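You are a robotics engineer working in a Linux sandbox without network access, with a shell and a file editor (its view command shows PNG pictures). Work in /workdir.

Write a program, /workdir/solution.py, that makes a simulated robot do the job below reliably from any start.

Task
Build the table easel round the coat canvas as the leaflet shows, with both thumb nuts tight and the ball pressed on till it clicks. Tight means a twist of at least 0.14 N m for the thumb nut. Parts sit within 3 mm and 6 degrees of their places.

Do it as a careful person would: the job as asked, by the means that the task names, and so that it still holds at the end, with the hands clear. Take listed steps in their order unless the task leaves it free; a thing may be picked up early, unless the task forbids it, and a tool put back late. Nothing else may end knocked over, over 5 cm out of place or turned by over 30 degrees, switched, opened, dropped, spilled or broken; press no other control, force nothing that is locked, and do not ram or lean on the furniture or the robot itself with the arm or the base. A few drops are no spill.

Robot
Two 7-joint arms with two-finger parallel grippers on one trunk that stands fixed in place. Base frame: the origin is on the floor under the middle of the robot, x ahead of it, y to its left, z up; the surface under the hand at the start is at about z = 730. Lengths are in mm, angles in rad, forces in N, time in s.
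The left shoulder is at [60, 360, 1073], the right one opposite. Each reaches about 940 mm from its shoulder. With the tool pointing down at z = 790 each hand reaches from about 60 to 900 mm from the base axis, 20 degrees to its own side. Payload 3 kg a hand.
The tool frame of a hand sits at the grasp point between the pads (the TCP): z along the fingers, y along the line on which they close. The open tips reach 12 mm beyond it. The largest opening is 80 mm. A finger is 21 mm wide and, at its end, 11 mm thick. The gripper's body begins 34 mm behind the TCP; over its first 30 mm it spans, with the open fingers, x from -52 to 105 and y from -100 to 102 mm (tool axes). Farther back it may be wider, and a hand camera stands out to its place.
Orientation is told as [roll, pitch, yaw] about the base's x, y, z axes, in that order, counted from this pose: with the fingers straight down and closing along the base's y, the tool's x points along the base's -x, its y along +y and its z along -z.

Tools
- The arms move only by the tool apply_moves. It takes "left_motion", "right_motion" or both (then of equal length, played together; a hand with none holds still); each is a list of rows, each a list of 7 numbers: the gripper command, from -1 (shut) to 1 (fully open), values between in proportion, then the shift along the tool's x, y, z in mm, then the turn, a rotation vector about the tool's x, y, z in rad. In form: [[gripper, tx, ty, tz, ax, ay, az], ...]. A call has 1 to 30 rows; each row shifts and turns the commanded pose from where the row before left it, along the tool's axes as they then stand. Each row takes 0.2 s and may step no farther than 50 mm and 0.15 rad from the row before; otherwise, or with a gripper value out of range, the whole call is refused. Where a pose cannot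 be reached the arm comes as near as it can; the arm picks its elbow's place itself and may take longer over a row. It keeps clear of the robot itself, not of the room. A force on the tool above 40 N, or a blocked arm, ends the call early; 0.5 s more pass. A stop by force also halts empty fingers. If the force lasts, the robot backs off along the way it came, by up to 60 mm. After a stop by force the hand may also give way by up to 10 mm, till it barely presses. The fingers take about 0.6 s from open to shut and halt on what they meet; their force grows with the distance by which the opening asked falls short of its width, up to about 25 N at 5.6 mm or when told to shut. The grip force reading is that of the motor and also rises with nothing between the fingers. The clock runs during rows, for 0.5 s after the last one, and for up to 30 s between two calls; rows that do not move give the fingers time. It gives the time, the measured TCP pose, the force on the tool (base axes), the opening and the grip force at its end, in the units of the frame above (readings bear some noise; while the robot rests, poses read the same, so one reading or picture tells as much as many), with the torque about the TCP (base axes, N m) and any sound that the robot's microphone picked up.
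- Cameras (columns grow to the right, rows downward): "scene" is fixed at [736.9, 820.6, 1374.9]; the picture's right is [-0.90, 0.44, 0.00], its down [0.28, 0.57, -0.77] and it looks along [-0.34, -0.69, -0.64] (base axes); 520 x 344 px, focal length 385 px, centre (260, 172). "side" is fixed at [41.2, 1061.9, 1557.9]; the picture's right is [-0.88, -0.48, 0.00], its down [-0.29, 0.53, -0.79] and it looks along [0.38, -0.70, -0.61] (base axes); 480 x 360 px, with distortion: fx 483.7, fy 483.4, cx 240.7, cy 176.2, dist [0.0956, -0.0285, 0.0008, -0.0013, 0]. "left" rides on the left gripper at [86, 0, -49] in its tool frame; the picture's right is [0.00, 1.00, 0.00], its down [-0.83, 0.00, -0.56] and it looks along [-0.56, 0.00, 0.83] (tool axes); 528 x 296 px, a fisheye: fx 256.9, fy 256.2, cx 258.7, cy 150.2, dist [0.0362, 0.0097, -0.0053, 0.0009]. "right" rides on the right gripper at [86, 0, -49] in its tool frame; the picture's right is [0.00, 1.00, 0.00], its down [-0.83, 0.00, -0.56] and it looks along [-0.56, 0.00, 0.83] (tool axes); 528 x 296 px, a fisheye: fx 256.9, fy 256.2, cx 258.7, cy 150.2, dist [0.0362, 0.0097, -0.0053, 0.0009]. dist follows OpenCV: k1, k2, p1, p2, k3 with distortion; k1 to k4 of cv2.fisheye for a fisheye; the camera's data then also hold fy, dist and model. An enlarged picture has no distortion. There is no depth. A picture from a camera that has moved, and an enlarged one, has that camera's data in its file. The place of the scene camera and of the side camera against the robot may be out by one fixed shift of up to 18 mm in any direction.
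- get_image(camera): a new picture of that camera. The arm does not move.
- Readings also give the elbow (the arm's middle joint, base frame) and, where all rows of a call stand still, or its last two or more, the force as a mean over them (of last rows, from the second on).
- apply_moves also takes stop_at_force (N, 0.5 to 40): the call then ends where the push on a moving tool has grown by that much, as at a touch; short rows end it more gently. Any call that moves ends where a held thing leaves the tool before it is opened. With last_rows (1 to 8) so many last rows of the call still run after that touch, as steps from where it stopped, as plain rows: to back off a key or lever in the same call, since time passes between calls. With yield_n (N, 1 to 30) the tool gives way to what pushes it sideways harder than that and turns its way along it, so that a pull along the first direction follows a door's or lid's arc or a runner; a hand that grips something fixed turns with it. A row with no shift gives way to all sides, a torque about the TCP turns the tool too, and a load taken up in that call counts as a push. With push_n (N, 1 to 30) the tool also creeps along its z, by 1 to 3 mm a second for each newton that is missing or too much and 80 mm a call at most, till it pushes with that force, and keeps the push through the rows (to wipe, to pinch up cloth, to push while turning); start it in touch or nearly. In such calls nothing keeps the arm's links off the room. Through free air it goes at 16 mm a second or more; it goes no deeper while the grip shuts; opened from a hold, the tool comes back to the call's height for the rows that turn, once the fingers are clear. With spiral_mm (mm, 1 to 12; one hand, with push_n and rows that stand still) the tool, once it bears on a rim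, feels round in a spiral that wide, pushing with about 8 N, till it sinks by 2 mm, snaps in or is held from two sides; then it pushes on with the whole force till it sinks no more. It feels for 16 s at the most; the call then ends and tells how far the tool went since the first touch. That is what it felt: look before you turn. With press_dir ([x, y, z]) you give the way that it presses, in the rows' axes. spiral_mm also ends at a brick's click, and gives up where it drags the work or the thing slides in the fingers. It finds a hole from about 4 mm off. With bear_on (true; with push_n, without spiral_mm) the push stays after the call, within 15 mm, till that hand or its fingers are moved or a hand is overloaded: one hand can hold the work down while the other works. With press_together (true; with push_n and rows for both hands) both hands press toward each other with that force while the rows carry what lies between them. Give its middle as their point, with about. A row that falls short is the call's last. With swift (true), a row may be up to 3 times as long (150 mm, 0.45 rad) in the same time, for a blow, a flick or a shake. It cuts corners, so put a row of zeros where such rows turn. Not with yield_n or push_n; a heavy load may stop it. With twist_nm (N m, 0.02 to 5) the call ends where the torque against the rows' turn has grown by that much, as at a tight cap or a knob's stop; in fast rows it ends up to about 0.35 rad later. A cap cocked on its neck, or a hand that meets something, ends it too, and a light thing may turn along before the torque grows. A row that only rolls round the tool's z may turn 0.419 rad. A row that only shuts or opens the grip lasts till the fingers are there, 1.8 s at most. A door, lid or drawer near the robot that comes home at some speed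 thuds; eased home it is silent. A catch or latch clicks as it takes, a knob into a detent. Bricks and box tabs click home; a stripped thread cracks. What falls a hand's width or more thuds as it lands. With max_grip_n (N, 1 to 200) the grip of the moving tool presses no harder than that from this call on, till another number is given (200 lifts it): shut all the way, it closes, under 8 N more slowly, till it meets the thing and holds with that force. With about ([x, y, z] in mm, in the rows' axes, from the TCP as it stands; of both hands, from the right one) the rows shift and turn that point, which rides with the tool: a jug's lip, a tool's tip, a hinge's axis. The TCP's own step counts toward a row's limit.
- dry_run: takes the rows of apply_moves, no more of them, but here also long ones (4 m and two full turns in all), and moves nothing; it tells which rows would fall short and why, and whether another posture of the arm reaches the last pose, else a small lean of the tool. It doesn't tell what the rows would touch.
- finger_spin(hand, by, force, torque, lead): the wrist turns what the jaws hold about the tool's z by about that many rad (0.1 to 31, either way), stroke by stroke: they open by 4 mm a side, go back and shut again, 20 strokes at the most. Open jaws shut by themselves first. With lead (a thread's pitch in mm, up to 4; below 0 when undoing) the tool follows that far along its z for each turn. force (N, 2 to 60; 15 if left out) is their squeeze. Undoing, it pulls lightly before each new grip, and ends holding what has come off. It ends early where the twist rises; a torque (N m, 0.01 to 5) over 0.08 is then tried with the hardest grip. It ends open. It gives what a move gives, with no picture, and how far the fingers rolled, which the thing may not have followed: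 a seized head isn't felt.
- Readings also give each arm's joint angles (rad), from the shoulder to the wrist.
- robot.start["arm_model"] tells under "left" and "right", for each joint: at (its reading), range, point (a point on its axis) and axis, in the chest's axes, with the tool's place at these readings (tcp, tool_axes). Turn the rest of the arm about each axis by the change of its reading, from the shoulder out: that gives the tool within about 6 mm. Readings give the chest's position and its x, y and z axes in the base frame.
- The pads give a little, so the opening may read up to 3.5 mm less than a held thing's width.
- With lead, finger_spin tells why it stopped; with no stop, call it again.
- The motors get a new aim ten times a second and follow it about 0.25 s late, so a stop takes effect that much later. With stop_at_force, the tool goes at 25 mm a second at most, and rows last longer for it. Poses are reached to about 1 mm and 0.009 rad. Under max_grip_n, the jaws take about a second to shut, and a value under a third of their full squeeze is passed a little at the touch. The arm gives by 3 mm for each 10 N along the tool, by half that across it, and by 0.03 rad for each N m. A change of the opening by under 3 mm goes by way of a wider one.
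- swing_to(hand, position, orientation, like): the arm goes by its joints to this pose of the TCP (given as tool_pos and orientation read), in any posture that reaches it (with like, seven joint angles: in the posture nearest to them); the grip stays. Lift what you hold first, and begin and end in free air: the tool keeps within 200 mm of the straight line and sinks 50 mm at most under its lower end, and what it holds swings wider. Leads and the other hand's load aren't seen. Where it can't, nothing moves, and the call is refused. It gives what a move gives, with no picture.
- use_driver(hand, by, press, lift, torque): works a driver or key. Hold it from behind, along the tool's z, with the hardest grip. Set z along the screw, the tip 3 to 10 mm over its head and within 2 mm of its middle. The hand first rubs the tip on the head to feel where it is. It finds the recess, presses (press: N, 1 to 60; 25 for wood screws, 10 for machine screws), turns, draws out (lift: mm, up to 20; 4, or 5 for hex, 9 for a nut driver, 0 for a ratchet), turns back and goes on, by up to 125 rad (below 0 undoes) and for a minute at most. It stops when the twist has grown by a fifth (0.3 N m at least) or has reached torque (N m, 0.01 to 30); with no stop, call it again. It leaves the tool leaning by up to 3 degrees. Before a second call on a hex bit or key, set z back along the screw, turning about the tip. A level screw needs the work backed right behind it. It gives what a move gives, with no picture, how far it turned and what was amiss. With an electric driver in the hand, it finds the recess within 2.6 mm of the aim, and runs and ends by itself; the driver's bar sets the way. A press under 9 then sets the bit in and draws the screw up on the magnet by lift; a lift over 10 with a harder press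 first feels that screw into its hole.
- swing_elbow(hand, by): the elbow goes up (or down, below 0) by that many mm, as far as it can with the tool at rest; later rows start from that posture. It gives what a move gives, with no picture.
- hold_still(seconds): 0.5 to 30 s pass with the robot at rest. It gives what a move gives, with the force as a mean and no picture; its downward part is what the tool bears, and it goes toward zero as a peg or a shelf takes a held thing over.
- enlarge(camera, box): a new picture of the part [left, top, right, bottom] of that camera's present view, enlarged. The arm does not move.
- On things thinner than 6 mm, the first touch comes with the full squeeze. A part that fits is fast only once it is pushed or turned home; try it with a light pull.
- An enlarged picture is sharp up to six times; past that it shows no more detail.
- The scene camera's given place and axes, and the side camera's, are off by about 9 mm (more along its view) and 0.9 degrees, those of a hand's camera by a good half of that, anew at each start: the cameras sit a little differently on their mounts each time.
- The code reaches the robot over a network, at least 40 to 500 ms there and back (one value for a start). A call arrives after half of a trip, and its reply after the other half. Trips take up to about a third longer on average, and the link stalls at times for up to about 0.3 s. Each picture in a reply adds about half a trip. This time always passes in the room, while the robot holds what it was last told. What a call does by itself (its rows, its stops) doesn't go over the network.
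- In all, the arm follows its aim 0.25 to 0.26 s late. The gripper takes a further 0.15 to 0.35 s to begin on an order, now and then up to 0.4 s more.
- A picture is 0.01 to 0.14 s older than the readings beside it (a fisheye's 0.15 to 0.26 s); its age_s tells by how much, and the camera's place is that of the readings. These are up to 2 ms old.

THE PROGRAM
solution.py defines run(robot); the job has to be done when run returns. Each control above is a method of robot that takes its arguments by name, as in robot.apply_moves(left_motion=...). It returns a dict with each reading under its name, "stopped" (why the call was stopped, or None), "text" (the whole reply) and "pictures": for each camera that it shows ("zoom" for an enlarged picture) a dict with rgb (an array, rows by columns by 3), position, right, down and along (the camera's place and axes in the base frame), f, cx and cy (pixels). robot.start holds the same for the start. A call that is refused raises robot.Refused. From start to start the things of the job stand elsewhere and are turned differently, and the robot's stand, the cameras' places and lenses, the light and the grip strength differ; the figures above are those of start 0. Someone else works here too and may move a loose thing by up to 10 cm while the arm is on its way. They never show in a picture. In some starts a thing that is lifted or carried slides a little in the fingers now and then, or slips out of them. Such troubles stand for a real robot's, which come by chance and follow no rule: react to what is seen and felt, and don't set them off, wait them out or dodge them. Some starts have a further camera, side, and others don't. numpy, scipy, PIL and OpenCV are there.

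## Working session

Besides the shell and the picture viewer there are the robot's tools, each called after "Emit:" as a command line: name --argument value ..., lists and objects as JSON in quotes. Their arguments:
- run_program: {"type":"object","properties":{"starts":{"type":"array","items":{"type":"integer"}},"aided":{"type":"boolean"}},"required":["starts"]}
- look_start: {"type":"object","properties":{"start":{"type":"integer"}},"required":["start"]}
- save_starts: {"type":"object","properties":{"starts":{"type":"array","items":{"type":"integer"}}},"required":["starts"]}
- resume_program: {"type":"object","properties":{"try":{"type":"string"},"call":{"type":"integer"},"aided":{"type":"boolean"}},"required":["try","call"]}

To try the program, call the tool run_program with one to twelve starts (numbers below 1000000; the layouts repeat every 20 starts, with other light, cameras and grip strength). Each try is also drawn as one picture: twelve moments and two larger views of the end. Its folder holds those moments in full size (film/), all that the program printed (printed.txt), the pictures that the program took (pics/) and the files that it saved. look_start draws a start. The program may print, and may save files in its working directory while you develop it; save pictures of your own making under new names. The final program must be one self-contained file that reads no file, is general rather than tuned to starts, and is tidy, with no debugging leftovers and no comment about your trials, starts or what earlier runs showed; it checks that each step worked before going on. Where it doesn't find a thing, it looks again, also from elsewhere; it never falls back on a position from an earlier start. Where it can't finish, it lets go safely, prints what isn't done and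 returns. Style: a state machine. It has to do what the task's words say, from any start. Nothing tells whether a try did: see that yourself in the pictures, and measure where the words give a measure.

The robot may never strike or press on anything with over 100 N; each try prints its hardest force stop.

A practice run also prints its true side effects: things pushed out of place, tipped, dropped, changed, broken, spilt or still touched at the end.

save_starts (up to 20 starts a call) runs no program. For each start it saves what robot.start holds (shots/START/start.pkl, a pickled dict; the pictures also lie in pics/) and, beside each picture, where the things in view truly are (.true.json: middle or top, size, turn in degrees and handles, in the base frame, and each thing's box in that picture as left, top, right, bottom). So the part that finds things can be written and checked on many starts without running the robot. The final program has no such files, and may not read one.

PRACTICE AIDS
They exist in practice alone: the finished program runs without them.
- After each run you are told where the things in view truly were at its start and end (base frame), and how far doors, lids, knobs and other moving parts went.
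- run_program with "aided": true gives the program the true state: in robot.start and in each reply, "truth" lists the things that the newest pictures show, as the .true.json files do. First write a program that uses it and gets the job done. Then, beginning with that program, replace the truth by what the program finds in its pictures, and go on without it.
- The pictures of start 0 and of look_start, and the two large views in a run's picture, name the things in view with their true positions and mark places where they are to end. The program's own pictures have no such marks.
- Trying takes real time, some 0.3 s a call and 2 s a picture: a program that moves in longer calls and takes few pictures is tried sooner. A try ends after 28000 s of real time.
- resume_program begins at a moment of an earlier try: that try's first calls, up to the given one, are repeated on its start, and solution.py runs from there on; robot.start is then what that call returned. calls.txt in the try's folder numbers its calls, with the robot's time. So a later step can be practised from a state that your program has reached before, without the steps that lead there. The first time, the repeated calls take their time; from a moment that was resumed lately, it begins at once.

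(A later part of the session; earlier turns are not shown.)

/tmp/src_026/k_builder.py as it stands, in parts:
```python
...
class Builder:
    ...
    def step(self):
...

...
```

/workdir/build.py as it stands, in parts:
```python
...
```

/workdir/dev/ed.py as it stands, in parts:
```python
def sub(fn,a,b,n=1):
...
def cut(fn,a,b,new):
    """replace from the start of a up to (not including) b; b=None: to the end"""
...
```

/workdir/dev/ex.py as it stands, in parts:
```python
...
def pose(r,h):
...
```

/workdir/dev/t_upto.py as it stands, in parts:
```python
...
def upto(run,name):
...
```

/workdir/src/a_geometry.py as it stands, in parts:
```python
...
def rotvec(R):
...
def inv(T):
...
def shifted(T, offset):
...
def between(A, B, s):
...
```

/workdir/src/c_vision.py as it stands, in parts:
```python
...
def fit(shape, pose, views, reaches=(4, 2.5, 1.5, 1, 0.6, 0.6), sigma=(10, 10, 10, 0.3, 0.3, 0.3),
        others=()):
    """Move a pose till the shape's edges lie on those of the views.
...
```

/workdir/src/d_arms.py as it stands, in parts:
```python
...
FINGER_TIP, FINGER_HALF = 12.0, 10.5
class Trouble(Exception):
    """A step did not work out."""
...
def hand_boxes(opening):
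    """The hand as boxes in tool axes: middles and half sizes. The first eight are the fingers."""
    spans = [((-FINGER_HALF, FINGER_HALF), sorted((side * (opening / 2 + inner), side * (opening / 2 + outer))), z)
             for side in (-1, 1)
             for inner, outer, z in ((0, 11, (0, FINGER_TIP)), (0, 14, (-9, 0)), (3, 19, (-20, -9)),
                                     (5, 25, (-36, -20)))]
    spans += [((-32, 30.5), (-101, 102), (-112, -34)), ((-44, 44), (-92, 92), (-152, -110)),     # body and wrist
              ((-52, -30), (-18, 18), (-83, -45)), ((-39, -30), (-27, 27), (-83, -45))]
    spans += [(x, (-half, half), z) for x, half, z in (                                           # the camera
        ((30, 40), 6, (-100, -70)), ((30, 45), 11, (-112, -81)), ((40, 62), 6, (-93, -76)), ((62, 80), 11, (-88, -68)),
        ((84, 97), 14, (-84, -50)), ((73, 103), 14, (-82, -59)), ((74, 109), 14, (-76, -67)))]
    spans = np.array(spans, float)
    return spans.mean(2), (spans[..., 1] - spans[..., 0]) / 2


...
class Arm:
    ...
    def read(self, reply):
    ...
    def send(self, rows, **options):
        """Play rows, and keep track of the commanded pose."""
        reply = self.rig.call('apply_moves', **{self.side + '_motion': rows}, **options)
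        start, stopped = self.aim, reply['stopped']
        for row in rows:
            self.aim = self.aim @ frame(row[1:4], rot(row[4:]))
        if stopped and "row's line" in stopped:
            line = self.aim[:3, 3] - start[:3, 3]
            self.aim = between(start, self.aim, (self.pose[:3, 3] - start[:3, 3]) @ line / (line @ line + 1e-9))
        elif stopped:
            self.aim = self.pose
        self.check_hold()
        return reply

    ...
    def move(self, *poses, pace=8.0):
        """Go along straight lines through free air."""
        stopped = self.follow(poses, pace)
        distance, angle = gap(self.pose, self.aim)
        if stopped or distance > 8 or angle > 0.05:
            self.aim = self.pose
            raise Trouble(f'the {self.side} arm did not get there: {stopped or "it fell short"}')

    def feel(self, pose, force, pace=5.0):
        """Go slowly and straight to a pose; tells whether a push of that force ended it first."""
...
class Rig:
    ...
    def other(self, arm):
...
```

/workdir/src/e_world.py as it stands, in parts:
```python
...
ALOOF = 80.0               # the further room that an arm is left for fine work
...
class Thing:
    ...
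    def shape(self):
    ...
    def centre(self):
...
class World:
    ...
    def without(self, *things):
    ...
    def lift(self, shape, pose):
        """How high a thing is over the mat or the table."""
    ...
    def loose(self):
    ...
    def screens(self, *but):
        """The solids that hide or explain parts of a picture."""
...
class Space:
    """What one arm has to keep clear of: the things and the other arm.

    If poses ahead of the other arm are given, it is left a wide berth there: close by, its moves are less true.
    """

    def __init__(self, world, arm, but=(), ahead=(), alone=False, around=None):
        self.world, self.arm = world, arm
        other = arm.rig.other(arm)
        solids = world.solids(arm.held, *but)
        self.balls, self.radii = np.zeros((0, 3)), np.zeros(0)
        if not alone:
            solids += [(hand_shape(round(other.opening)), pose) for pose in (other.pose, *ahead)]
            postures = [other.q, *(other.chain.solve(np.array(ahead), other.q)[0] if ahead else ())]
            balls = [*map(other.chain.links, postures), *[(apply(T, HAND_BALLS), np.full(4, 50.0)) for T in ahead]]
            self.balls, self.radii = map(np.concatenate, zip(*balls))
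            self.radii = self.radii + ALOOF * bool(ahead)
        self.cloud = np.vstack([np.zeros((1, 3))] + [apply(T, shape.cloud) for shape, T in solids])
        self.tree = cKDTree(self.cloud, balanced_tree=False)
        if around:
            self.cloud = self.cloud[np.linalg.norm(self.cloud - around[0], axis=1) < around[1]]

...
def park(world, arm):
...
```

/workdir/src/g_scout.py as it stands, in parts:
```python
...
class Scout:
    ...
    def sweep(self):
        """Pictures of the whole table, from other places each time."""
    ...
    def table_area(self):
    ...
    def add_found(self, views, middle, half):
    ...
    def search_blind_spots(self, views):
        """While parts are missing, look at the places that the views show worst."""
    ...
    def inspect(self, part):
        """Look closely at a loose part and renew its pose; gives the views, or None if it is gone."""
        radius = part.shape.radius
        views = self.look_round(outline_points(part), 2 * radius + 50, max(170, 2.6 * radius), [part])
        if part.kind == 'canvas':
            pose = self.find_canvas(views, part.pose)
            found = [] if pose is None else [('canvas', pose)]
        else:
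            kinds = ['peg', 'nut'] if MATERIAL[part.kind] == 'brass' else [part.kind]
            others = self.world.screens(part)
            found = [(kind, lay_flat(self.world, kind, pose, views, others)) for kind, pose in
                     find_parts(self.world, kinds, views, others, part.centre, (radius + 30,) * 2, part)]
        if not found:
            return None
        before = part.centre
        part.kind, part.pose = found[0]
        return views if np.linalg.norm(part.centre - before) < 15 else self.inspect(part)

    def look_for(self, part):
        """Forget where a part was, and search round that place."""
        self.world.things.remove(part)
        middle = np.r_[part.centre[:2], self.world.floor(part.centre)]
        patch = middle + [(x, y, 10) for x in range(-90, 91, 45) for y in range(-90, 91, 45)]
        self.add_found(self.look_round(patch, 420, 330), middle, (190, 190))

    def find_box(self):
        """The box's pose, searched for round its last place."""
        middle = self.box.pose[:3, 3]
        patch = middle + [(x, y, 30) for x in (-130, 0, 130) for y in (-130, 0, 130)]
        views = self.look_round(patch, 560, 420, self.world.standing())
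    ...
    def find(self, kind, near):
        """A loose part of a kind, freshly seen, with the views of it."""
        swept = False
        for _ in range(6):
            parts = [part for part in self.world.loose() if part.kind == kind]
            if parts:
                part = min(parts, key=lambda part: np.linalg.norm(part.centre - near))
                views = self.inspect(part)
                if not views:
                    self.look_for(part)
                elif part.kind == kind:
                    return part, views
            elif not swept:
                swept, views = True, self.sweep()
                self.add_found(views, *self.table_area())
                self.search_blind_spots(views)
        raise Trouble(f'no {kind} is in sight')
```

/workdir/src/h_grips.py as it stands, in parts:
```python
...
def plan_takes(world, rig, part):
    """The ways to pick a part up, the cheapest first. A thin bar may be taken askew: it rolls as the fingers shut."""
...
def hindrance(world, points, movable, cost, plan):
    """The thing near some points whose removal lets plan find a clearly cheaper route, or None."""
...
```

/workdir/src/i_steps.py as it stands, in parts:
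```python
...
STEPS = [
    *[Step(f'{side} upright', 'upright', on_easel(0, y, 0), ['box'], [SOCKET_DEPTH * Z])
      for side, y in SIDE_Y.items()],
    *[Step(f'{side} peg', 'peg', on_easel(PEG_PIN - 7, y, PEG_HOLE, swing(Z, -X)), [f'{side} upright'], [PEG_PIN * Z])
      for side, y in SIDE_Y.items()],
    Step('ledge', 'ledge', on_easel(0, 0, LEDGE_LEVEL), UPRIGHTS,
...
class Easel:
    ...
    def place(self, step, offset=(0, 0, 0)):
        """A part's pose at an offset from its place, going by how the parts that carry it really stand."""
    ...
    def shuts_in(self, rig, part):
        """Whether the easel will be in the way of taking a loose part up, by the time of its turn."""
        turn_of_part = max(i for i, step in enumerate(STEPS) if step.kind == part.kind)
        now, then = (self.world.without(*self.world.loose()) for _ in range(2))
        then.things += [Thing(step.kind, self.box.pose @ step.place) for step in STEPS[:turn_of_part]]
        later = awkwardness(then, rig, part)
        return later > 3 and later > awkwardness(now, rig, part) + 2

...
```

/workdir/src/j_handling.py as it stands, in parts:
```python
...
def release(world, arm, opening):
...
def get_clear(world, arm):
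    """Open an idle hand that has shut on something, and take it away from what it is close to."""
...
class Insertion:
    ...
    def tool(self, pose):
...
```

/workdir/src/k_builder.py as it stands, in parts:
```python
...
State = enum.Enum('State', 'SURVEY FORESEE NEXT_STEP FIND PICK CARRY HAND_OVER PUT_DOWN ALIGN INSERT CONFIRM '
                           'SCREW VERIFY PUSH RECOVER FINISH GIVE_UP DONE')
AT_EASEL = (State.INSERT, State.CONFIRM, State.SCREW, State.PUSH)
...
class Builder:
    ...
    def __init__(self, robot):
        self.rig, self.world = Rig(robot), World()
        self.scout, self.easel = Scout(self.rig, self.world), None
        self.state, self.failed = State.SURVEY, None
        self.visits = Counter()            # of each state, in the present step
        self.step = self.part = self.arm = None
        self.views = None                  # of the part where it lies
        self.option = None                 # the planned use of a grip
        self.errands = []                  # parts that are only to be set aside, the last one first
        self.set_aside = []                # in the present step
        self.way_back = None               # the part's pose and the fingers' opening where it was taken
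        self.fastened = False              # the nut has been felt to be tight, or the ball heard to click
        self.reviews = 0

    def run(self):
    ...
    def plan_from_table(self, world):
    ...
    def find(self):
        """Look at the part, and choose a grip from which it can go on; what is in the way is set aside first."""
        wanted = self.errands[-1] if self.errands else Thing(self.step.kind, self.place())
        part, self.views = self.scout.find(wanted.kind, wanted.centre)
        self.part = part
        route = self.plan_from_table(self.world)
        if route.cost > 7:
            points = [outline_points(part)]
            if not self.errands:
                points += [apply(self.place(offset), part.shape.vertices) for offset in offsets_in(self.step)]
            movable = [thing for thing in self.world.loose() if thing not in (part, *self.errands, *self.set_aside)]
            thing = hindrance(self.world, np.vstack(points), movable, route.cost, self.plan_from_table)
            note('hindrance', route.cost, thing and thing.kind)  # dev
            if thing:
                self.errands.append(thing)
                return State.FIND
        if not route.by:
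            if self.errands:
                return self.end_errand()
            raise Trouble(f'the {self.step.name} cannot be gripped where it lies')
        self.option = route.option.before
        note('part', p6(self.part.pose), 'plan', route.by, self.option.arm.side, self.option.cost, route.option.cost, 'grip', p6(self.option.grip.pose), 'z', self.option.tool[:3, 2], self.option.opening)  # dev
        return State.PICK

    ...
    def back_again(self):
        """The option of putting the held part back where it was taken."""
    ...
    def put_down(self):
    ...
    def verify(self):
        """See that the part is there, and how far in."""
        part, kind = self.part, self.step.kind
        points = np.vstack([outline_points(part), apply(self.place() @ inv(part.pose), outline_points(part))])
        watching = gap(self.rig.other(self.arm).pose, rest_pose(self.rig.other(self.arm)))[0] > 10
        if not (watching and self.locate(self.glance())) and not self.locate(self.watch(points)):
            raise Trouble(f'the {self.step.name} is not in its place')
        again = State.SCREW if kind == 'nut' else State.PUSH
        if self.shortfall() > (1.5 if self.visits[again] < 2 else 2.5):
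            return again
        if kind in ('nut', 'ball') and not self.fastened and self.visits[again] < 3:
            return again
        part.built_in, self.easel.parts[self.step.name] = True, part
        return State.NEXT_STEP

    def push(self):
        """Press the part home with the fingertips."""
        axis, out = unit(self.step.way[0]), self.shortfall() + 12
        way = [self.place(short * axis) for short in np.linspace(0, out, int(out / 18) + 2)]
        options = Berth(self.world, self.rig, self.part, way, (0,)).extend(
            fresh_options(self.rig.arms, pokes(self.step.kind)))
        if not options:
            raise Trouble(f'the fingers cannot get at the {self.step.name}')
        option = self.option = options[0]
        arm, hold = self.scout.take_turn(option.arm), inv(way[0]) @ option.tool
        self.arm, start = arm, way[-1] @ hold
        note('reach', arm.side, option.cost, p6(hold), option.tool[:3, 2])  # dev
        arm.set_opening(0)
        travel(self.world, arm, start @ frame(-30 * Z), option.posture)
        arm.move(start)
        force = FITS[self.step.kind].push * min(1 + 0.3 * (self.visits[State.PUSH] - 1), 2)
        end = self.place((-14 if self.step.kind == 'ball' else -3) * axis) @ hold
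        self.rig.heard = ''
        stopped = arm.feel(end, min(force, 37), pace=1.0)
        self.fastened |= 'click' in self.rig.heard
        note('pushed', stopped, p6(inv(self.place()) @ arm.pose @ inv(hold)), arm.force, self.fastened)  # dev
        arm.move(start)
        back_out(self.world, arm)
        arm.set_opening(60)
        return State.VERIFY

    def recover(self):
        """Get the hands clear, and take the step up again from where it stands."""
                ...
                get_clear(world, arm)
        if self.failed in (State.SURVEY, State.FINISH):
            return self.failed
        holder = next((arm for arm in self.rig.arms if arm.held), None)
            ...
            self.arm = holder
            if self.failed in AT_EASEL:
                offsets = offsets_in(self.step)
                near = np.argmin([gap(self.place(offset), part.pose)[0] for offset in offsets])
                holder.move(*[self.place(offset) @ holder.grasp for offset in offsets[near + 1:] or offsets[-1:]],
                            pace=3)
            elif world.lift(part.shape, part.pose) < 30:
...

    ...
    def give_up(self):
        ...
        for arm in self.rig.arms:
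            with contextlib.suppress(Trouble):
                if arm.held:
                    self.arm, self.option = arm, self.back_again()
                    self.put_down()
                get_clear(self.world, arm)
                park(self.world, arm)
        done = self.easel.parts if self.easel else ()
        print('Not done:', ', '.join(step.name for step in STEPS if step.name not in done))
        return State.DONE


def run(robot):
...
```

```bash
cd /workdir && cat src/a_geometry.py | sed -n 1,233p | grep -E "^def |^class |^    def |^import|^from|^[A-Z]" ; cat src/c_vision.py
```

```text
import contextlib
import enum
import functools
import itertools
from collections import Counter, namedtuple
import cv2
import numpy as np
from scipy.linalg import block_diag
from scipy.spatial import ConvexHull, cKDTree
from scipy.spatial.transform import Rotation
X, Y, Z = np.eye(3)
DEG = np.pi / 180
def unit(v):
def rot(vector):
def rotvec(R):
def frame(p=(0, 0, 0), R=None):
def turn(vector):
def inv(T):
def apply(T, points):
def shifted(T, offset):
def gap(A, B):
def between(A, B, s):
def swing(a, b):
def level(T):
def tool_frame(p, approach, closing):
class Shape:
    def __init__(self, step=3.0):
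    def solid(self, vertices):
    def line(self, a, b):
    def rectangle(self, x, y, z):
    def circle(self, centre, radius, axis=Z):
    def block(self, x, y, z, edges='xyz', base=True):
    def lathe(self, profile, at=(0, 0, 0), axis=Z):
    def add(self, other, T):
    def done(self, spacing=4.0):
    def _surface(vertices, spacing):
    def blocks(self, eye, points, shrink=0.3):
    def _contour(self, profile, eye):
    def edges(self, eye):
    def _edges(self, eye):
# ---------------------------------------------------------------------------
# Pictures, and fitting a shape's edges to them
# ---------------------------------------------------------------------------

TONE = 64
CAMERA_ERROR = (6, 6, 6, 0.012, 0.012, 0.012)          # mm and rad, of a camera on its mount
VIEW_ERROR = (0.15, 0.15, 0.15, 0.0007, 0.0007, 0.0007)   # of one picture as a whole


class Camera:
    """How a hand's camera differs from what the robot states of it, and how well that is known."""

    def __init__(self):
        self.offset, self.known = np.eye(4), certainty(CAMERA_ERROR)


class View:
    """An undistorted picture with its camera's pose (x right, y down, z along)."""

    def __init__(self, picture, camera):
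        self.rgb, self.camera = np.asarray(picture['rgb']), camera
        self.middle = np.array([picture['cx'], picture['cy']], float)
        self.given, self.f = camera_pose(picture), float(picture['f'])
        self.size = np.array(self.rgb.shape[1::-1])
        self.screens = []
        self._cache = {}
        self.correct()

    def correct(self, error=np.zeros(6)):
        self.pose = self.given @ self.camera.offset @ frame(error[:3], rot(error[3:]))

    @property
    def eye(self):
        return self.pose[:3, 3]

    def project(self, points):
        q = (np.asarray(points, float) - self.eye) @ self.pose[:3, :3]
        return self.f * q[..., :2] / np.maximum(q[..., 2:], 1.0) + self.middle

    def project_sheet(self, points):
        """The same for an array of rows and columns, but faster."""
        K = np.array([[self.f, 0, self.middle[0]], [0, self.f, self.middle[1]], [0, 0, 1]])
        q = cv2.transform(points.astype(np.float32), K @ inv(self.pose)[:3])
        return q[..., :2] / np.maximum(q[..., 2:], 1)

    def ray(self, pixels):
        xy = (np.asarray(pixels, float) - self.middle) / self.f
        return np.concatenate([xy, np.ones_like(xy[..., :1])], -1) @ self.pose[:3, :3].T

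    def at_height(self, pixels, z):
        ray = self.ray(pixels)
        return self.eye + ray * (z - self.eye[2]) / ray[..., 2:]

    def scale(self, point):
        """Pixels to the mm at a point."""
        return self.f / np.maximum((point - self.eye) @ self.pose[:3, 2], 20.0)

    def contains(self, pixels, margin=0):
        inside = (pixels >= margin) & (pixels <= self.size - 1 - margin)
        return inside[..., 0] & inside[..., 1]

    def hidden(self, points, others=()):
        """Which points lie behind the hands or the other things."""
        return screened(self.eye, points, [*self.screens, *others])

    def tones(self, blur):
        """The picture smoothed, in steps of 1/TONE."""
        if blur not in self._cache:
            self._cache[blur] = cv2.GaussianBlur(TONE * self.rgb.astype(np.int16), (0, 0), blur)
        return self._cache[blur]


def screened(eye, points, solids):
    """Which points cannot be seen from eye for the solids, a list of (shape, pose)."""
    hidden = np.zeros(len(points), bool)
    rays = points - eye
    for shape, T in solids if len(points) else ():
        centre = apply(T, shape.centre) - eye
        s = np.clip(rays @ centre / (rays ** 2).sum(1), 0, 1)
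        near = np.linalg.norm(s[:, None] * rays - centre, axis=1) < shape.radius
        if near.any():
            back = inv(T)
            hidden[near] |= shape.blocks(apply(back, eye), apply(back, points[near]))
    return hidden


def camera_pose(picture):
    axes = np.column_stack([picture['right'], picture['down'], picture['along']])
    u, _, vt = np.linalg.svd(axes.astype(float))
    return frame(picture['position'], u @ vt)


def sample(image, pixels):
    pixels = pixels.astype(np.float32)
    return cv2.remap(image, pixels[..., 0], pixels[..., 1], cv2.INTER_LINEAR,
                     borderMode=cv2.BORDER_REPLICATE)


def visible_edges(shape, pose, view, others=()):
    """A shape's edge points in a view: in its own axes, as pixels, and their normals."""
    centre = apply(pose, shape.centre)
    if not view.contains(view.project(centre), -2 * shape.radius * view.scale(centre)):
        return np.zeros((0, 3)), np.zeros((0, 2)), np.zeros((0, 2))
    points, tangents = shape.edges(apply(inv(pose), view.eye))
    world = apply(pose, points)
    pixels = view.project(world)
    along = view.project(world + tangents @ pose[:3, :3].T) - pixels
    keep = view.contains(pixels, 3) & (np.linalg.norm(along, axis=1) > 0.25 * view.scale(pose[:3, 3]))
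    keep[keep] = ~view.hidden(world[keep], others)
    along = unit(along[keep])
    return points[keep], pixels[keep], np.column_stack([-along[:, 1], along[:, 0]])


def nearest_edges(view, pixels, normals, reach):
    """Offset (pixels) and strength of the picture's edge across each point."""
    step = max(0.7, reach / 10)
    k = np.arange(-np.ceil(reach / step) - 2, np.ceil(reach / step) + 3) * step
    image = view.tones(0.6 if step < 1 else 1.0 if step < 2 else 1.8)
    across = pixels[:, None] + k[None, :, None] * normals[:, None]
    along = max(1.5, step) * np.column_stack([normals[:, 1], -normals[:, 0]])[:, None]
    profile = sum(sample(image, across + s * along).astype(np.float32) for s in (-1, 0, 1)) / (3 * TONE) + 25
    change = (profile[:, 2:] - profile[:, :-2]) / cv2.blur(profile, (9, 1), borderType=cv2.BORDER_REPLICATE)[:, 1:-1]
    change = np.linalg.norm(2 * change - change.mean(2, keepdims=True), axis=2)     # colour counts above brightness
    left, mid, right = change[:, :-2], change[:, 1:-1], change[:, 2:]
    merit = np.sqrt(mid) * np.exp(-0.5 * (k[2:-2] / reach) ** 2) * ((mid >= left) & (mid >= right))
    rows, best = np.arange(len(pixels)), merit.argmax(1)
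    a, b, c = left[rows, best], mid[rows, best], right[rows, best]
    offset = k[2:-2][best] + step * np.clip(0.5 * (c - a) / np.maximum(2 * b - a - c, 1e-6), -0.5, 0.5)
    return offset, np.where(merit[rows, best] > 0, np.clip((b - 0.025) / 0.15, 0, 1), 0)


def pixel_rates(view, world, normals):
    """How far each pixel moves along its normal for a shift of its point."""
    q = (world - view.eye) @ view.pose[:3, :3]
    slope = -(normals * q[:, :2]).sum(1) / q[:, 2]
    return (view.f / q[:, 2:] * np.column_stack([normals, slope])) @ view.pose[:3, :3].T


def edge_misses(shape, pose, view, reach, others):
    """A shape's visible edge points, the directions in which they miss the picture's edges, by how many mm,
    and how strong and how finely drawn those edges are; None if there are no such points.
    """
    points, pixels, normals = visible_edges(shape, pose, view, others)
    if not len(points):
        return None
    offset, strength = nearest_edges(view, pixels, normals, max(reach * view.scale(apply(pose, shape.centre)), 1.5))
    world = apply(pose, points)
    scale = view.scale(world)
    return world, pixel_rates(view, world, normals) / scale[:, None], offset / scale, strength, scale


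def nudge(pose, centre, step):
    """Shift a pose by step[:3] and turn it about centre by step[3:]."""
    R = rot(step[3:])
    return frame(R @ (pose[:3, 3] - centre) + centre + step[:3], R @ pose[:3, :3])


def difference(shape, pose, other):
    """The nudge about a shape's centre that takes it from the other pose to this one."""
    return np.r_[apply(pose, shape.centre) - apply(other, shape.centre), rotvec(pose @ inv(other))]


def robust_step(J, residual, weight, spread, prior, drift):
    """Weighted least squares that pays little heed to outliers."""
    step = np.zeros(J.shape[1])
    for _ in range(4):
        w = weight / (1 + ((residual - J @ step) / spread) ** 2)
        step = np.linalg.solve((J.T * w) @ J + prior, (J.T * w) @ residual - prior @ drift)
    return step


def fit(shape, pose, views, reaches=(4, 2.5, 1.5, 1, 0.6, 0.6), sigma=(10, 10, 10, 0.3, 0.3, 0.3),
        others=()):
    """Move a pose till the shape's edges lie on those of the views.

    reaches: how far (mm) edges are sought in each round; sigma: how far the
    pose is expected to be off along and about the three axes, or its certainty.
    """
    first = pose
    prior = sigma if np.ndim(sigma) == 2 else certainty(sigma)
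    for reach in reaches:
        centre = apply(pose, shape.centre)
        found = list(filter(None, (edge_misses(shape, pose, view, reach, others) for view in views)))
        if not found:
            break
        world, rates, misses, strength, scale = map(np.concatenate, zip(*found))
        step = robust_step(np.hstack([rates, np.cross(world - centre, rates)]), misses,
                           strength / (0.3 ** 2 + scale ** -2), 0.35 * reach, prior, difference(shape, pose, first))
        pose = nudge(pose, centre, step)
    return pose


def agreement(shape, pose, views, others=(), within=0.5):
    """The share of a shape's visible edges that the views bear out, and their number."""
    found = []
    for view in views:
        points, pixels, normals = visible_edges(shape, pose, view, others)
        if len(points):
            near = max(within * view.scale(apply(pose, shape.centre)), 1.2)
            offset, strength = nearest_edges(view, pixels, normals, 1.5 * near)
            found.append(np.sqrt(strength) * np.exp(-0.5 * (offset / near) ** 2))
    found = np.concatenate(found) if found else np.zeros(0)
    return found.sum() / (len(found) + 3), len(found)


def lever(offset):
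    """Turns a nudge about one point into the same nudge about another, that lies at an offset from it."""
    A = np.eye(6)
    A[:3, 3:] = np.cross(offset, np.eye(3))
    return A


def certainty(sigma, thing=None, axes=None):
    """The weights of a pose's six errors, from how large they may be along and about some axes."""
    A = np.eye(6) if axes is None else np.kron(np.eye(2), axes[:3, :3].T) @ lever(axes[:3, 3] - thing.centre)
    return A.T @ np.diag(1 / np.square(sigma, dtype=float)) @ A


def best_fit(shape, starts, views, others, sigma, margin=0.0):
    """The best of the fits from several starting poses, and its agreement. The first has a head start of margin."""
    fits = [fit(shape, pose, views, (4, 3, 2, 1.5, 1), sigma, others) for pose in starts]
    shares = np.array([agreement(shape, pose, views, others, 0.7)[0] for pose in fits])
    best = shares.argmax() if shares.max() > shares[0] + margin else 0
    return fits[best], shares[best]


# A thing is at about this place in its parent's axes (or in the base's, if that is None), with this certainty.
Tie = namedtuple('Tie', 'thing parent place weights')


def edge_equations(thing, view, reach, screens):
    """For each edge point of a thing: its rates for errors of the camera and of the thing, its miss and weight."""
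    others = [(other.shape, other.pose) for other in screens if other is not thing]
    found = edge_misses(thing.shape, thing.pose, view, reach, others)
    if not found:
        return None
    (world, rates, misses, strength, scale), R = found, view.pose[:3, :3]
    seeing = -np.hstack([rates @ R, np.cross(world - view.eye, rates) @ R])
    J = np.hstack([seeing, seeing, rates, np.cross(world - thing.centre, rates)])
    return J, misses, strength / (0.8 ** 2 + scale ** -2)


def adjust(ties, views, reaches, screens):
    """Fit the tied things, the cameras' mounts and each picture's own small error together."""
    things = list(dict.fromkeys(tie.thing for tie in ties))
    cameras = list(dict.fromkeys(view.camera for view in views))
    at = {key: np.arange(6 * i, 6 * i + 6) for i, key in enumerate([*cameras, *views, *things])}
    fixed = block_diag(*[camera.known for camera in cameras], *[certainty(VIEW_ERROR)] * len(views),
                       np.zeros((6 * len(things),) * 2))
    moved = np.zeros(len(fixed))
    for reach in reaches:
        prior, pull = fixed.copy(), -fixed @ moved
        for thing, parent, place, weights in ties:
            J = np.zeros((6, len(fixed)))
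            J[:, at[thing]] = np.eye(6)
            if parent:
                J[:, at[parent]], place = -lever(thing.centre - parent.centre), parent.pose @ place
            prior += J.T @ weights @ J
            pull -= J.T @ weights @ difference(thing.shape, thing.pose, place)
        blocks = [(np.r_[at[view.camera], at[view], at[thing]], edge_equations(thing, view, reach, screens))
                  for view in views for thing in things]
        step = np.zeros(len(fixed))
        for _ in range(4):
            H, g = prior.copy(), pull.copy()
            for columns, (J, miss, weight) in (block for block in blocks if block[1]):
                weighted = J.T * (weight / (1 + ((miss - J @ step[columns]) / (0.4 * reach)) ** 2))
                H[np.ix_(columns, columns)] += weighted @ J
                g[columns] += weighted @ miss
            step = np.linalg.solve(H, g)
        moved += step
        for camera in cameras:
            camera.offset = camera.offset @ frame(step[at[camera]][:3], rot(step[at[camera]][3:]))
        for view in views:
            view.correct(moved[at[view]])
        for thing in things:
            thing.pose = nudge(thing.pose, thing.centre, step[at[thing]])
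    spread = np.linalg.inv(H)
    for camera in cameras:
        camera.known = np.linalg.inv(spread[np.ix_(at[camera], at[camera])])


def calibrate(things, views, reaches):
    """Find anew how the cameras sit on the hands, from pictures of the mat and of things that rest on it."""
    mat, ties = things[0], []
    for view in views:
        view.camera.known = certainty(CAMERA_ERROR)
    for thing in things:
        tilt = 1e-5 if thing.kind in ('mat', 'box') else 0.03
        ties.append(Tie(thing, None, thing.pose, certainty((20, 20, 20, tilt, tilt, 0.1))))
        if thing.kind == 'box':
            place = inv(mat.pose) @ thing.pose
            ties.append(Tie(thing, mat, shifted(place, -place[2, 3] * Z), certainty((99, 99, 0.1, 9, 9, 9))))
    adjust(ties, views, reaches, [thing for thing in things if thing.kind == 'box'])
```

```bash
cd /workdir && cp -r src /tmp/src_031 && python3 - <<'EOF'
exec(open('/workdir/dev/ed.py').read())
# fingers: tapering hull
sub('d_arms.py',"""    spans = [((-FINGER_HALF, FINGER_HALF), sorted((side * (opening / 2 + inner), side * (opening / 2 + outer))), z)
             for side in (-1, 1)
             for inner, outer, z in ((0, 11, (0, FINGER_TIP)), (0, 14, (-9, 0)), (3, 19, (-20, -9)),
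                                     (5, 25, (-36, -20)))]
""","""    spans = [((-FINGER_HALF, FINGER_HALF), sorted((side * opening / 2, side * (opening / 2 + thickness))), z)
             for side in (-1, 1)
             for thickness, z in ((12.5, (5, FINGER_TIP)), (16.5, (-4, 5)), (20.5, (-14, -4)), (26, (-36, -14)))]
""")
sub('d_arms.py',"""            line = self.aim[:3, 3] - start[:3, 3]
            self.aim = between(start, self.aim, (self.pose[:3, 3] - start[:3, 3]) @ line / (line @ line + 1e-9))
""","""            line, gone = (np.r_[T[:3, 3], 200 * rotvec(T)] for T in (inv(start) @ self.aim, inv(start) @ self.pose))
            self.aim = between(start, self.aim, gone @ line / (line @ line + 1e-9))
""")
sub('d_arms.py',"""            raise Trouble(f'the {self.side} arm did not get there: {stopped or "it fell short"}')
""","""            raise (Trouble if stopped else Refusal)(f'the {self.side} arm did not get there: {stopped or "it fell short"}')
""")
sub('e_world.py','''    If poses ahead of the other arm are given, it is left a wide berth there: close by, its moves are less true.
''','''    The other arm's links are left a wide berth, as the robot demands, and so is its hand at any poses ahead of it:
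    close by, its moves are less true.
''')
sub('e_world.py',"""            self.radii = self.radii + ALOOF * bool(ahead)
""","""            self.radii = self.radii + ALOOF
""")
sub('i_steps.py',"turn_of_part = max(i for i, step in enumerate(STEPS) if step.kind == part.kind)","turn_of_part = max((i for i, step in enumerate(STEPS) if step.kind == part.kind), default=0)")
# scout
sub('g_scout.py',"""        part.kind, part.pose = found[0]
        return views if np.linalg.norm(part.centre - before) < 15 else self.inspect(part)
""","""        part.kind, part.pose = found[0]
        for near in self.world.loose():
            if 0 < np.linalg.norm(near.centre - part.centre) < radius + near.shape.radius + 30:
                near.pose = fit(near.shape, near.pose, views, (3, 2, 1.5, 1), (1.5, 1.5, 0.3, 0.003, 0.003, 0.02),
                                self.world.screens(near))
        return views if np.linalg.norm(part.centre - before) < 15 else self.inspect(part)

    def take_stock(self):
        \"\"\"Forget where the loose parts were, and find them all anew.\"\"\"
        views = self.sweep()
        self.world.things = [thing for thing in self.world.things if thing.built_in or thing.kind == 'canvas']
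        self.add_found(views, *self.table_area())
        self.search_blind_spots(views)
""")
sub('g_scout.py',"""                swept, views = True, self.sweep()
                self.add_found(views, *self.table_area())
                self.search_blind_spots(views)
""","""                swept = True
                self.take_stock()
""")
sub('k_builder.py',"""        route = self.plan_from_table(self.world)
        if route.cost > 7:
""","""        route, snagged = self.plan_from_table(self.world), self.visits[State.PICK] > 1 + self.visits[State.CARRY]
        if route.cost > 7 or snagged:
""")
sub('k_builder.py',"hindrance(self.world, np.vstack(points), movable, route.cost, self.plan_from_table)","hindrance(self.world, np.vstack(points), movable, route.cost + 3 * snagged, self.plan_from_table)")
sub('k_builder.py',"""            raise Trouble(f'the {self.step.name} is not in its place')
        again""","""            return self.not_there()
        self.doubts = 0
        again""")
sub('k_builder.py',"""    def push(self):
""","""    def not_there(self):
        \"\"\"The part is not seen in its place: look with the other hand, and then for where it has gone.\"\"\"
        self.doubts += 1
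        if self.doubts < 2:
            self.arm = self.rig.other(self.arm)
            return State.VERIFY
        print(f'The {self.step.name} is not in its place.')
        self.doubts, self.fastened = 0, False
        self.scout.look_for(self.part)
        return State.FIND

    def push(self):
""")
sub('k_builder.py',"""        self.reviews = 0
""","""        self.doubts = 0                    # looks in a row that did not show the part in its place
        self.reviews = 0
""")
sub('k_builder.py',"""        if self.failed in (State.SURVEY, State.FINISH):
""","""        if self.failed in (State.SURVEY, State.FORESEE, State.FINISH):
""")
sub('k_builder.py',"""        if self.failed in AT_EASEL:
            return State.VERIFY
        if part in world.loose() and world.lift(part.shape, part.pose) > 14:
            self.scout.look_for(part)
""","""        if self.failed in (*AT_EASEL, State.VERIFY):
            return State.VERIFY
        if part in world.loose() and world.lift(part.shape, part.pose) > 14:
            self.scout.look_for(part)
        elif self.failed is State.PICK and self.visits[State.PICK] % 3 == 2:
            self.scout.take_stock()
""")
cut('k_builder.py',"""            with contextlib.suppress(Trouble):
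                if arm.held:""","""        done = self.easel""","""            with contextlib.suppress(Trouble):
                if arm.held:
                    self.arm, self.option = arm, self.back_again()
                    self.put_down()
            with contextlib.suppress(Trouble):
                if arm.held:
                    arm.feel(shifted(arm.aim, -500 * Z), 3)
                    release(self.world, arm, arm.width + 10)
                get_clear(self.world, arm)
                park(self.world, arm)
""")
EOF
python3 build.py dev && (export OPENBLAS_NUM_THREADS=1; (python3 dev/t_plan.py 031_start14 031_start11 030_start3 030_start1 > /tmp/p1.txt 2>&1 &) ; python3 dev/t_plan.py 031_start13 031_start18 030_start10 030_start12 > /tmp/p2.txt 2>&1; sleep 45; cat /tmp/p1.txt /tmp/p2.txt)
```

```text
3056 lines
start 031_start14 [637.14  79.61 738.55]
  errands [] 30s
  right peg       peg 34s hand l 0.9/5.2 at [4. 0. 5.] z [ 0.1  0.1 -1. ] -> [34.  0.  9.] z [-0.6 -0.  -0.8] 0
  left peg        peg 132s hand r 3.5/7.8 at [13.  0.  5.] z [-0.4  0.7 -0.6] -> [22.  0. 35.] z [-0.2  0.  -1. ] 0
     stroke left 1.8 n=13 lean 0 2s
     stroke left 1.8 n=13 lean 0 2s
  mast            mast 10s stop l 1.7/5.4 at [  0. -11.  25.] z [ 0.  -0.5 -0.9] -> [619. 348. 758.] z [-0.  -0.5 -0.9] 0
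     RRT take 3 1s
  brush           brush 6s dire r 0.4/3.6 at [ 0. -7. -4.] z [ 0.  0. -1.] -> [578.  97. 791.] z [ 0.6  0.  -0.8] 3
  total 251s
start 031_start11 [687.66  80.13 738.52]
  errands [] 20s
   peg cost 30.0 -> errands ['canvas'] 25s
  left peg        canvas 3s stop r 0.8/4.2 at [  0. -25. 139.] z [ 0. -0. -1.] -> [ 579. -517.  869.] z [ 0.  0. -1.] 0
  left peg        peg 23s stop r 1.6/6.2 at [-11.   0.  20.] z [-0.1  0.1 -1. ] -> [ 521. -680.  746.] z [ 0. -0. -1.] 0
     stroke left 2.2 n=11 lean 8 1s
     stroke left 1.8 n=13 lean 0 2s
  brush           brush 4s dire r 0.5/3.7 at [ 0. -7. -4.] z [-0. -0. -1.] -> [628.  97. 791.] z [ 0.6  0.  -0.8] 3
  total 114s
start 030_start3 [637.44 129.63 738.23]
  errands [] 18s
   peg cost 8.7 -> errands ['canvas'] 21s
  right peg       canvas 3s stop r 0.8/4.2 at [  0.  25. 139.] z [ 0. -0. -1.] -> [ 592. -423.  869.] z [ 0.  0. -1.] 0
     stroke left 1.8 n=13 lean 0 2s
     stroke left 1.8 n=13 lean 0 2s
  ball            ball 12s hand r 0.4/5.1 at [2. 0. 8.] z [ 0.2 -0.  -1. ] -> [0. 0. 5.] z [-0.3  0.  -0.9] 0
  brush           brush 6s dire l 1.1/3.8 at [ 0. -7.  9.] z [ 0.   0.2 -1. ] -> [575. 147. 794.] z [ 0.6  0.2 -0.8] 3
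  total 106s
start 030_start1 [737.89 -20.25 737.53]
  errands [] 21s
  right peg       peg 31s hand r 1.4/5.6 at [7. 0. 5.] z [ 0. -0. -1.] -> [34.  0. 12.] z [-0.6 -0.  -0.8] 0
     stroke right 2.8 n=8 lean 16 1s
     stroke left 3.1 n=8 lean 24 2s
  brush           brush 4s dire r 0.8/4.2 at [ 0. -7.  4.] z [ 0. -0. -1.] -> [678.  -3. 790.] z [ 0.6  0.  -0.8] 3
  total 98s
start 031_start13 [637.37 -19.91 738.  ]
  errands [] 29s
  right peg       peg 5s dire r 2.6/4.0 at [ 9.  0. 39.] z [-0.1  0.1 -1. ] -> [642. -76. 825.] z [ 0.1  0.7 -0.7] 2
     stroke right 1.8 n=13 lean 0 2s
     stroke left 1.8 n=13 lean 0 2s
  brush           brush 4s dire r 0.4/3.7 at [ 0. -7. -4.] z [-0. -0. -1.] -> [578.  -3. 790.] z [ 0.6  0.  -0.8] 3
  total 82s
start 031_start18 [537.69  79.77 738.84]
  errands [] 20s
  FAIL right peg [503.27 -36.13 744.68] [-0.68  0.73  0.  ]
     stroke left 1.8 n=13 lean 0 2s
     stroke left 1.8 n=13 lean 0 3s
  brush           brush 5s dire r 1.1/3.7 at [ 0. -7.  9.] z [-0.   0.2 -1. ] -> [475.  97. 795.] z [ 0.6  0.2 -0.8] 3
  total 76s
start 030_start10 [687.71  80.47 737.96]
  errands [] 17s
   peg cost 30.0 -> errands ['canvas'] 21s
  left peg        canvas 3s stop r 0.8/4.2 at [  0. -25. 139.] z [ 0. -0. -1.] -> [ 579. -616.  869.] z [ 0.  0. -1.] 0
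  left peg        peg 27s hand r 1.0/5.7 at [7. 0. 5.] z [ 0.3  0.3 -0.9] -> [36.  0. -0.] z [-0.9 -0.  -0.5] 0
     stroke left 2.2 n=11 lean 8 2s
     stroke left 1.8 n=13 lean 0 2s
  ball            ball 11s hand r 0.4/5.0 at [-0.  0.  7.] z [-0.1 -0.2 -1. ] -> [-0. -0.  5.] z [ 0.   0.3 -0.9] 0
   drawer cost 30.0 -> errands ['pot'] 3s
  drawer          pot 3s stop l 0.1/2.6 at [ 0.  0. 21.] z [ 0.  0. -1.] -> [642. 358. 759.] z [ 0.  0. -1.] 0
  brush           brush 4s dire r 0.8/4.0 at [ 0. -7. -4.] z [ 0. -0. -1.] -> [628.  98. 790.] z [ 0.6  0.  -0.8] 3
  total 129s
start 030_start12 [537.19  30.   738.38]
  errands [] 21s
  right peg       peg 113s stop l 3.1/8.1 at [-11.   0.  20.] z [ 0.4  0.1 -0.9] -> [729. 362. 747.] z [ 0.   0.1 -1. ] 0
     RRT take 4 2s
     RRT carry 5 4s
   rail cost 30.0 -> errands ['mast'] 2s
  head rail       mast 17s stop l 3.8/7.1 at [ 0.  9. 52.] z [-0.2  0.2 -1. ] -> [761. 333. 748.] z [-0.1  0.1 -1. ] 0
     stroke right 1.8 n=13 lean 0 4s
     stroke left 1.8 n=13 lean 0 2s
  mast            mast 13s stop l 0.8/4.5 at [ 0.  7. 52.] z [ 0. -0. -1.] -> [522. 275. 754.] z [ 0.  0. -1.] 0
  clamp           clamp 7s hand r 1.9/5.8 at [-13.   0.  -3.] z [-0.4  0.7 -0.6] -> [-8.  0.  9.] z [ 0.6  0.  -0.8] 0
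  brush           brush 5s dire r 1.1/3.6 at [ 0. -7.  9.] z [ 0.   0.2 -1. ] -> [475.  47. 794.] z [ 0.6  0.2 -0.8] 3
  total 241s
```

```bash
cd /workdir && cat dev/t_upto.py; cat > /tmp/t.py <<'EOF'
exec(open('/workdir/dev/t_upto.py').read())
b=upto('031_start18','right peg')
w,rig=b.world,b.rig
print([(t.kind,t.centre.round(0)) for t in w.loose()])
part=min([t for t in w.loose() if t.kind=='peg'],key=lambda t:np.linalg.norm(t.centre-(503,-36,744)))
for ww in (w,w.without(*[t for t in w.loose() if t is not part]),w.without(*[t for t in w.things if t.kind=='upright'])):
    takes=plan_takes(ww,rig,part); print(len(takes)); 
    for o in takes[:6]: print('  ',o.arm.side,round(o.cost,1),o.grip.width,o.grip.pose[:3,3],o.tool[:3,2],o.opening)
EOF
OPENBLAS_NUM_THREADS=1 python3 /tmp/t.py
```

```text
import sys; sys.argv=['x']
exec(open('/workdir/dev/t_plan.py').read())
def upto(run,name):
    b=ck(run,'_FIND'); w,rig=b.world,b.rig
    for a in rig.arms:
        a.chain.middle=(a.chain.low+a.chain.high)/2; a.snags=[]; a.held=None; put(a,rest_pose(a),a.chain.solve(rest_pose(a))[0][0])
    for t in w.loose(): flat(w,t)
    b.easel=E=Easel(w,b.scout.box); b.errands=[]; b.set_aside=[]
    for st in STEPS:
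        place=E.box.pose@st.place
        part=min([t for t in w.loose() if t.kind==st.kind],key=lambda t:np.linalg.norm(t.centre-place[:3,3]))
        b.step,b.part=st,part
        if st.name==name: return b
        part.pose=place; part.built_in=True; E.parts[st.name]=part
def opts(L,n=5): return f'{len(L)} '+' '.join(f'[{o.arm.side[0]} {o.cost:.1f} w{o.grip.width:.0f} z{o.tool[:3,2].round(1)}]' for o in L[:n])
[('canvas', array([ 621., -196.,  814.])), ('ledge', array([495., 333., 747.])), ('drawer', array([ 344., -290.,  749.])), ('rail', array([565., 315., 747.])), ('mast', array([625., 316., 756.])), ('clamp', array([607., -76., 749.])), ('pot', array([ 504., -331.,  745.])), ('brush', array([ 543., -145.,  752.])), ('peg', array([503., -36., 745.])), ('peg', array([340.,  31., 745.])), ('ball', array([ 725., -211.,  742.])), ('nut', array([330., -86., 745.])), ('nut', array([456., -86., 745.]))]
0
0
0
```

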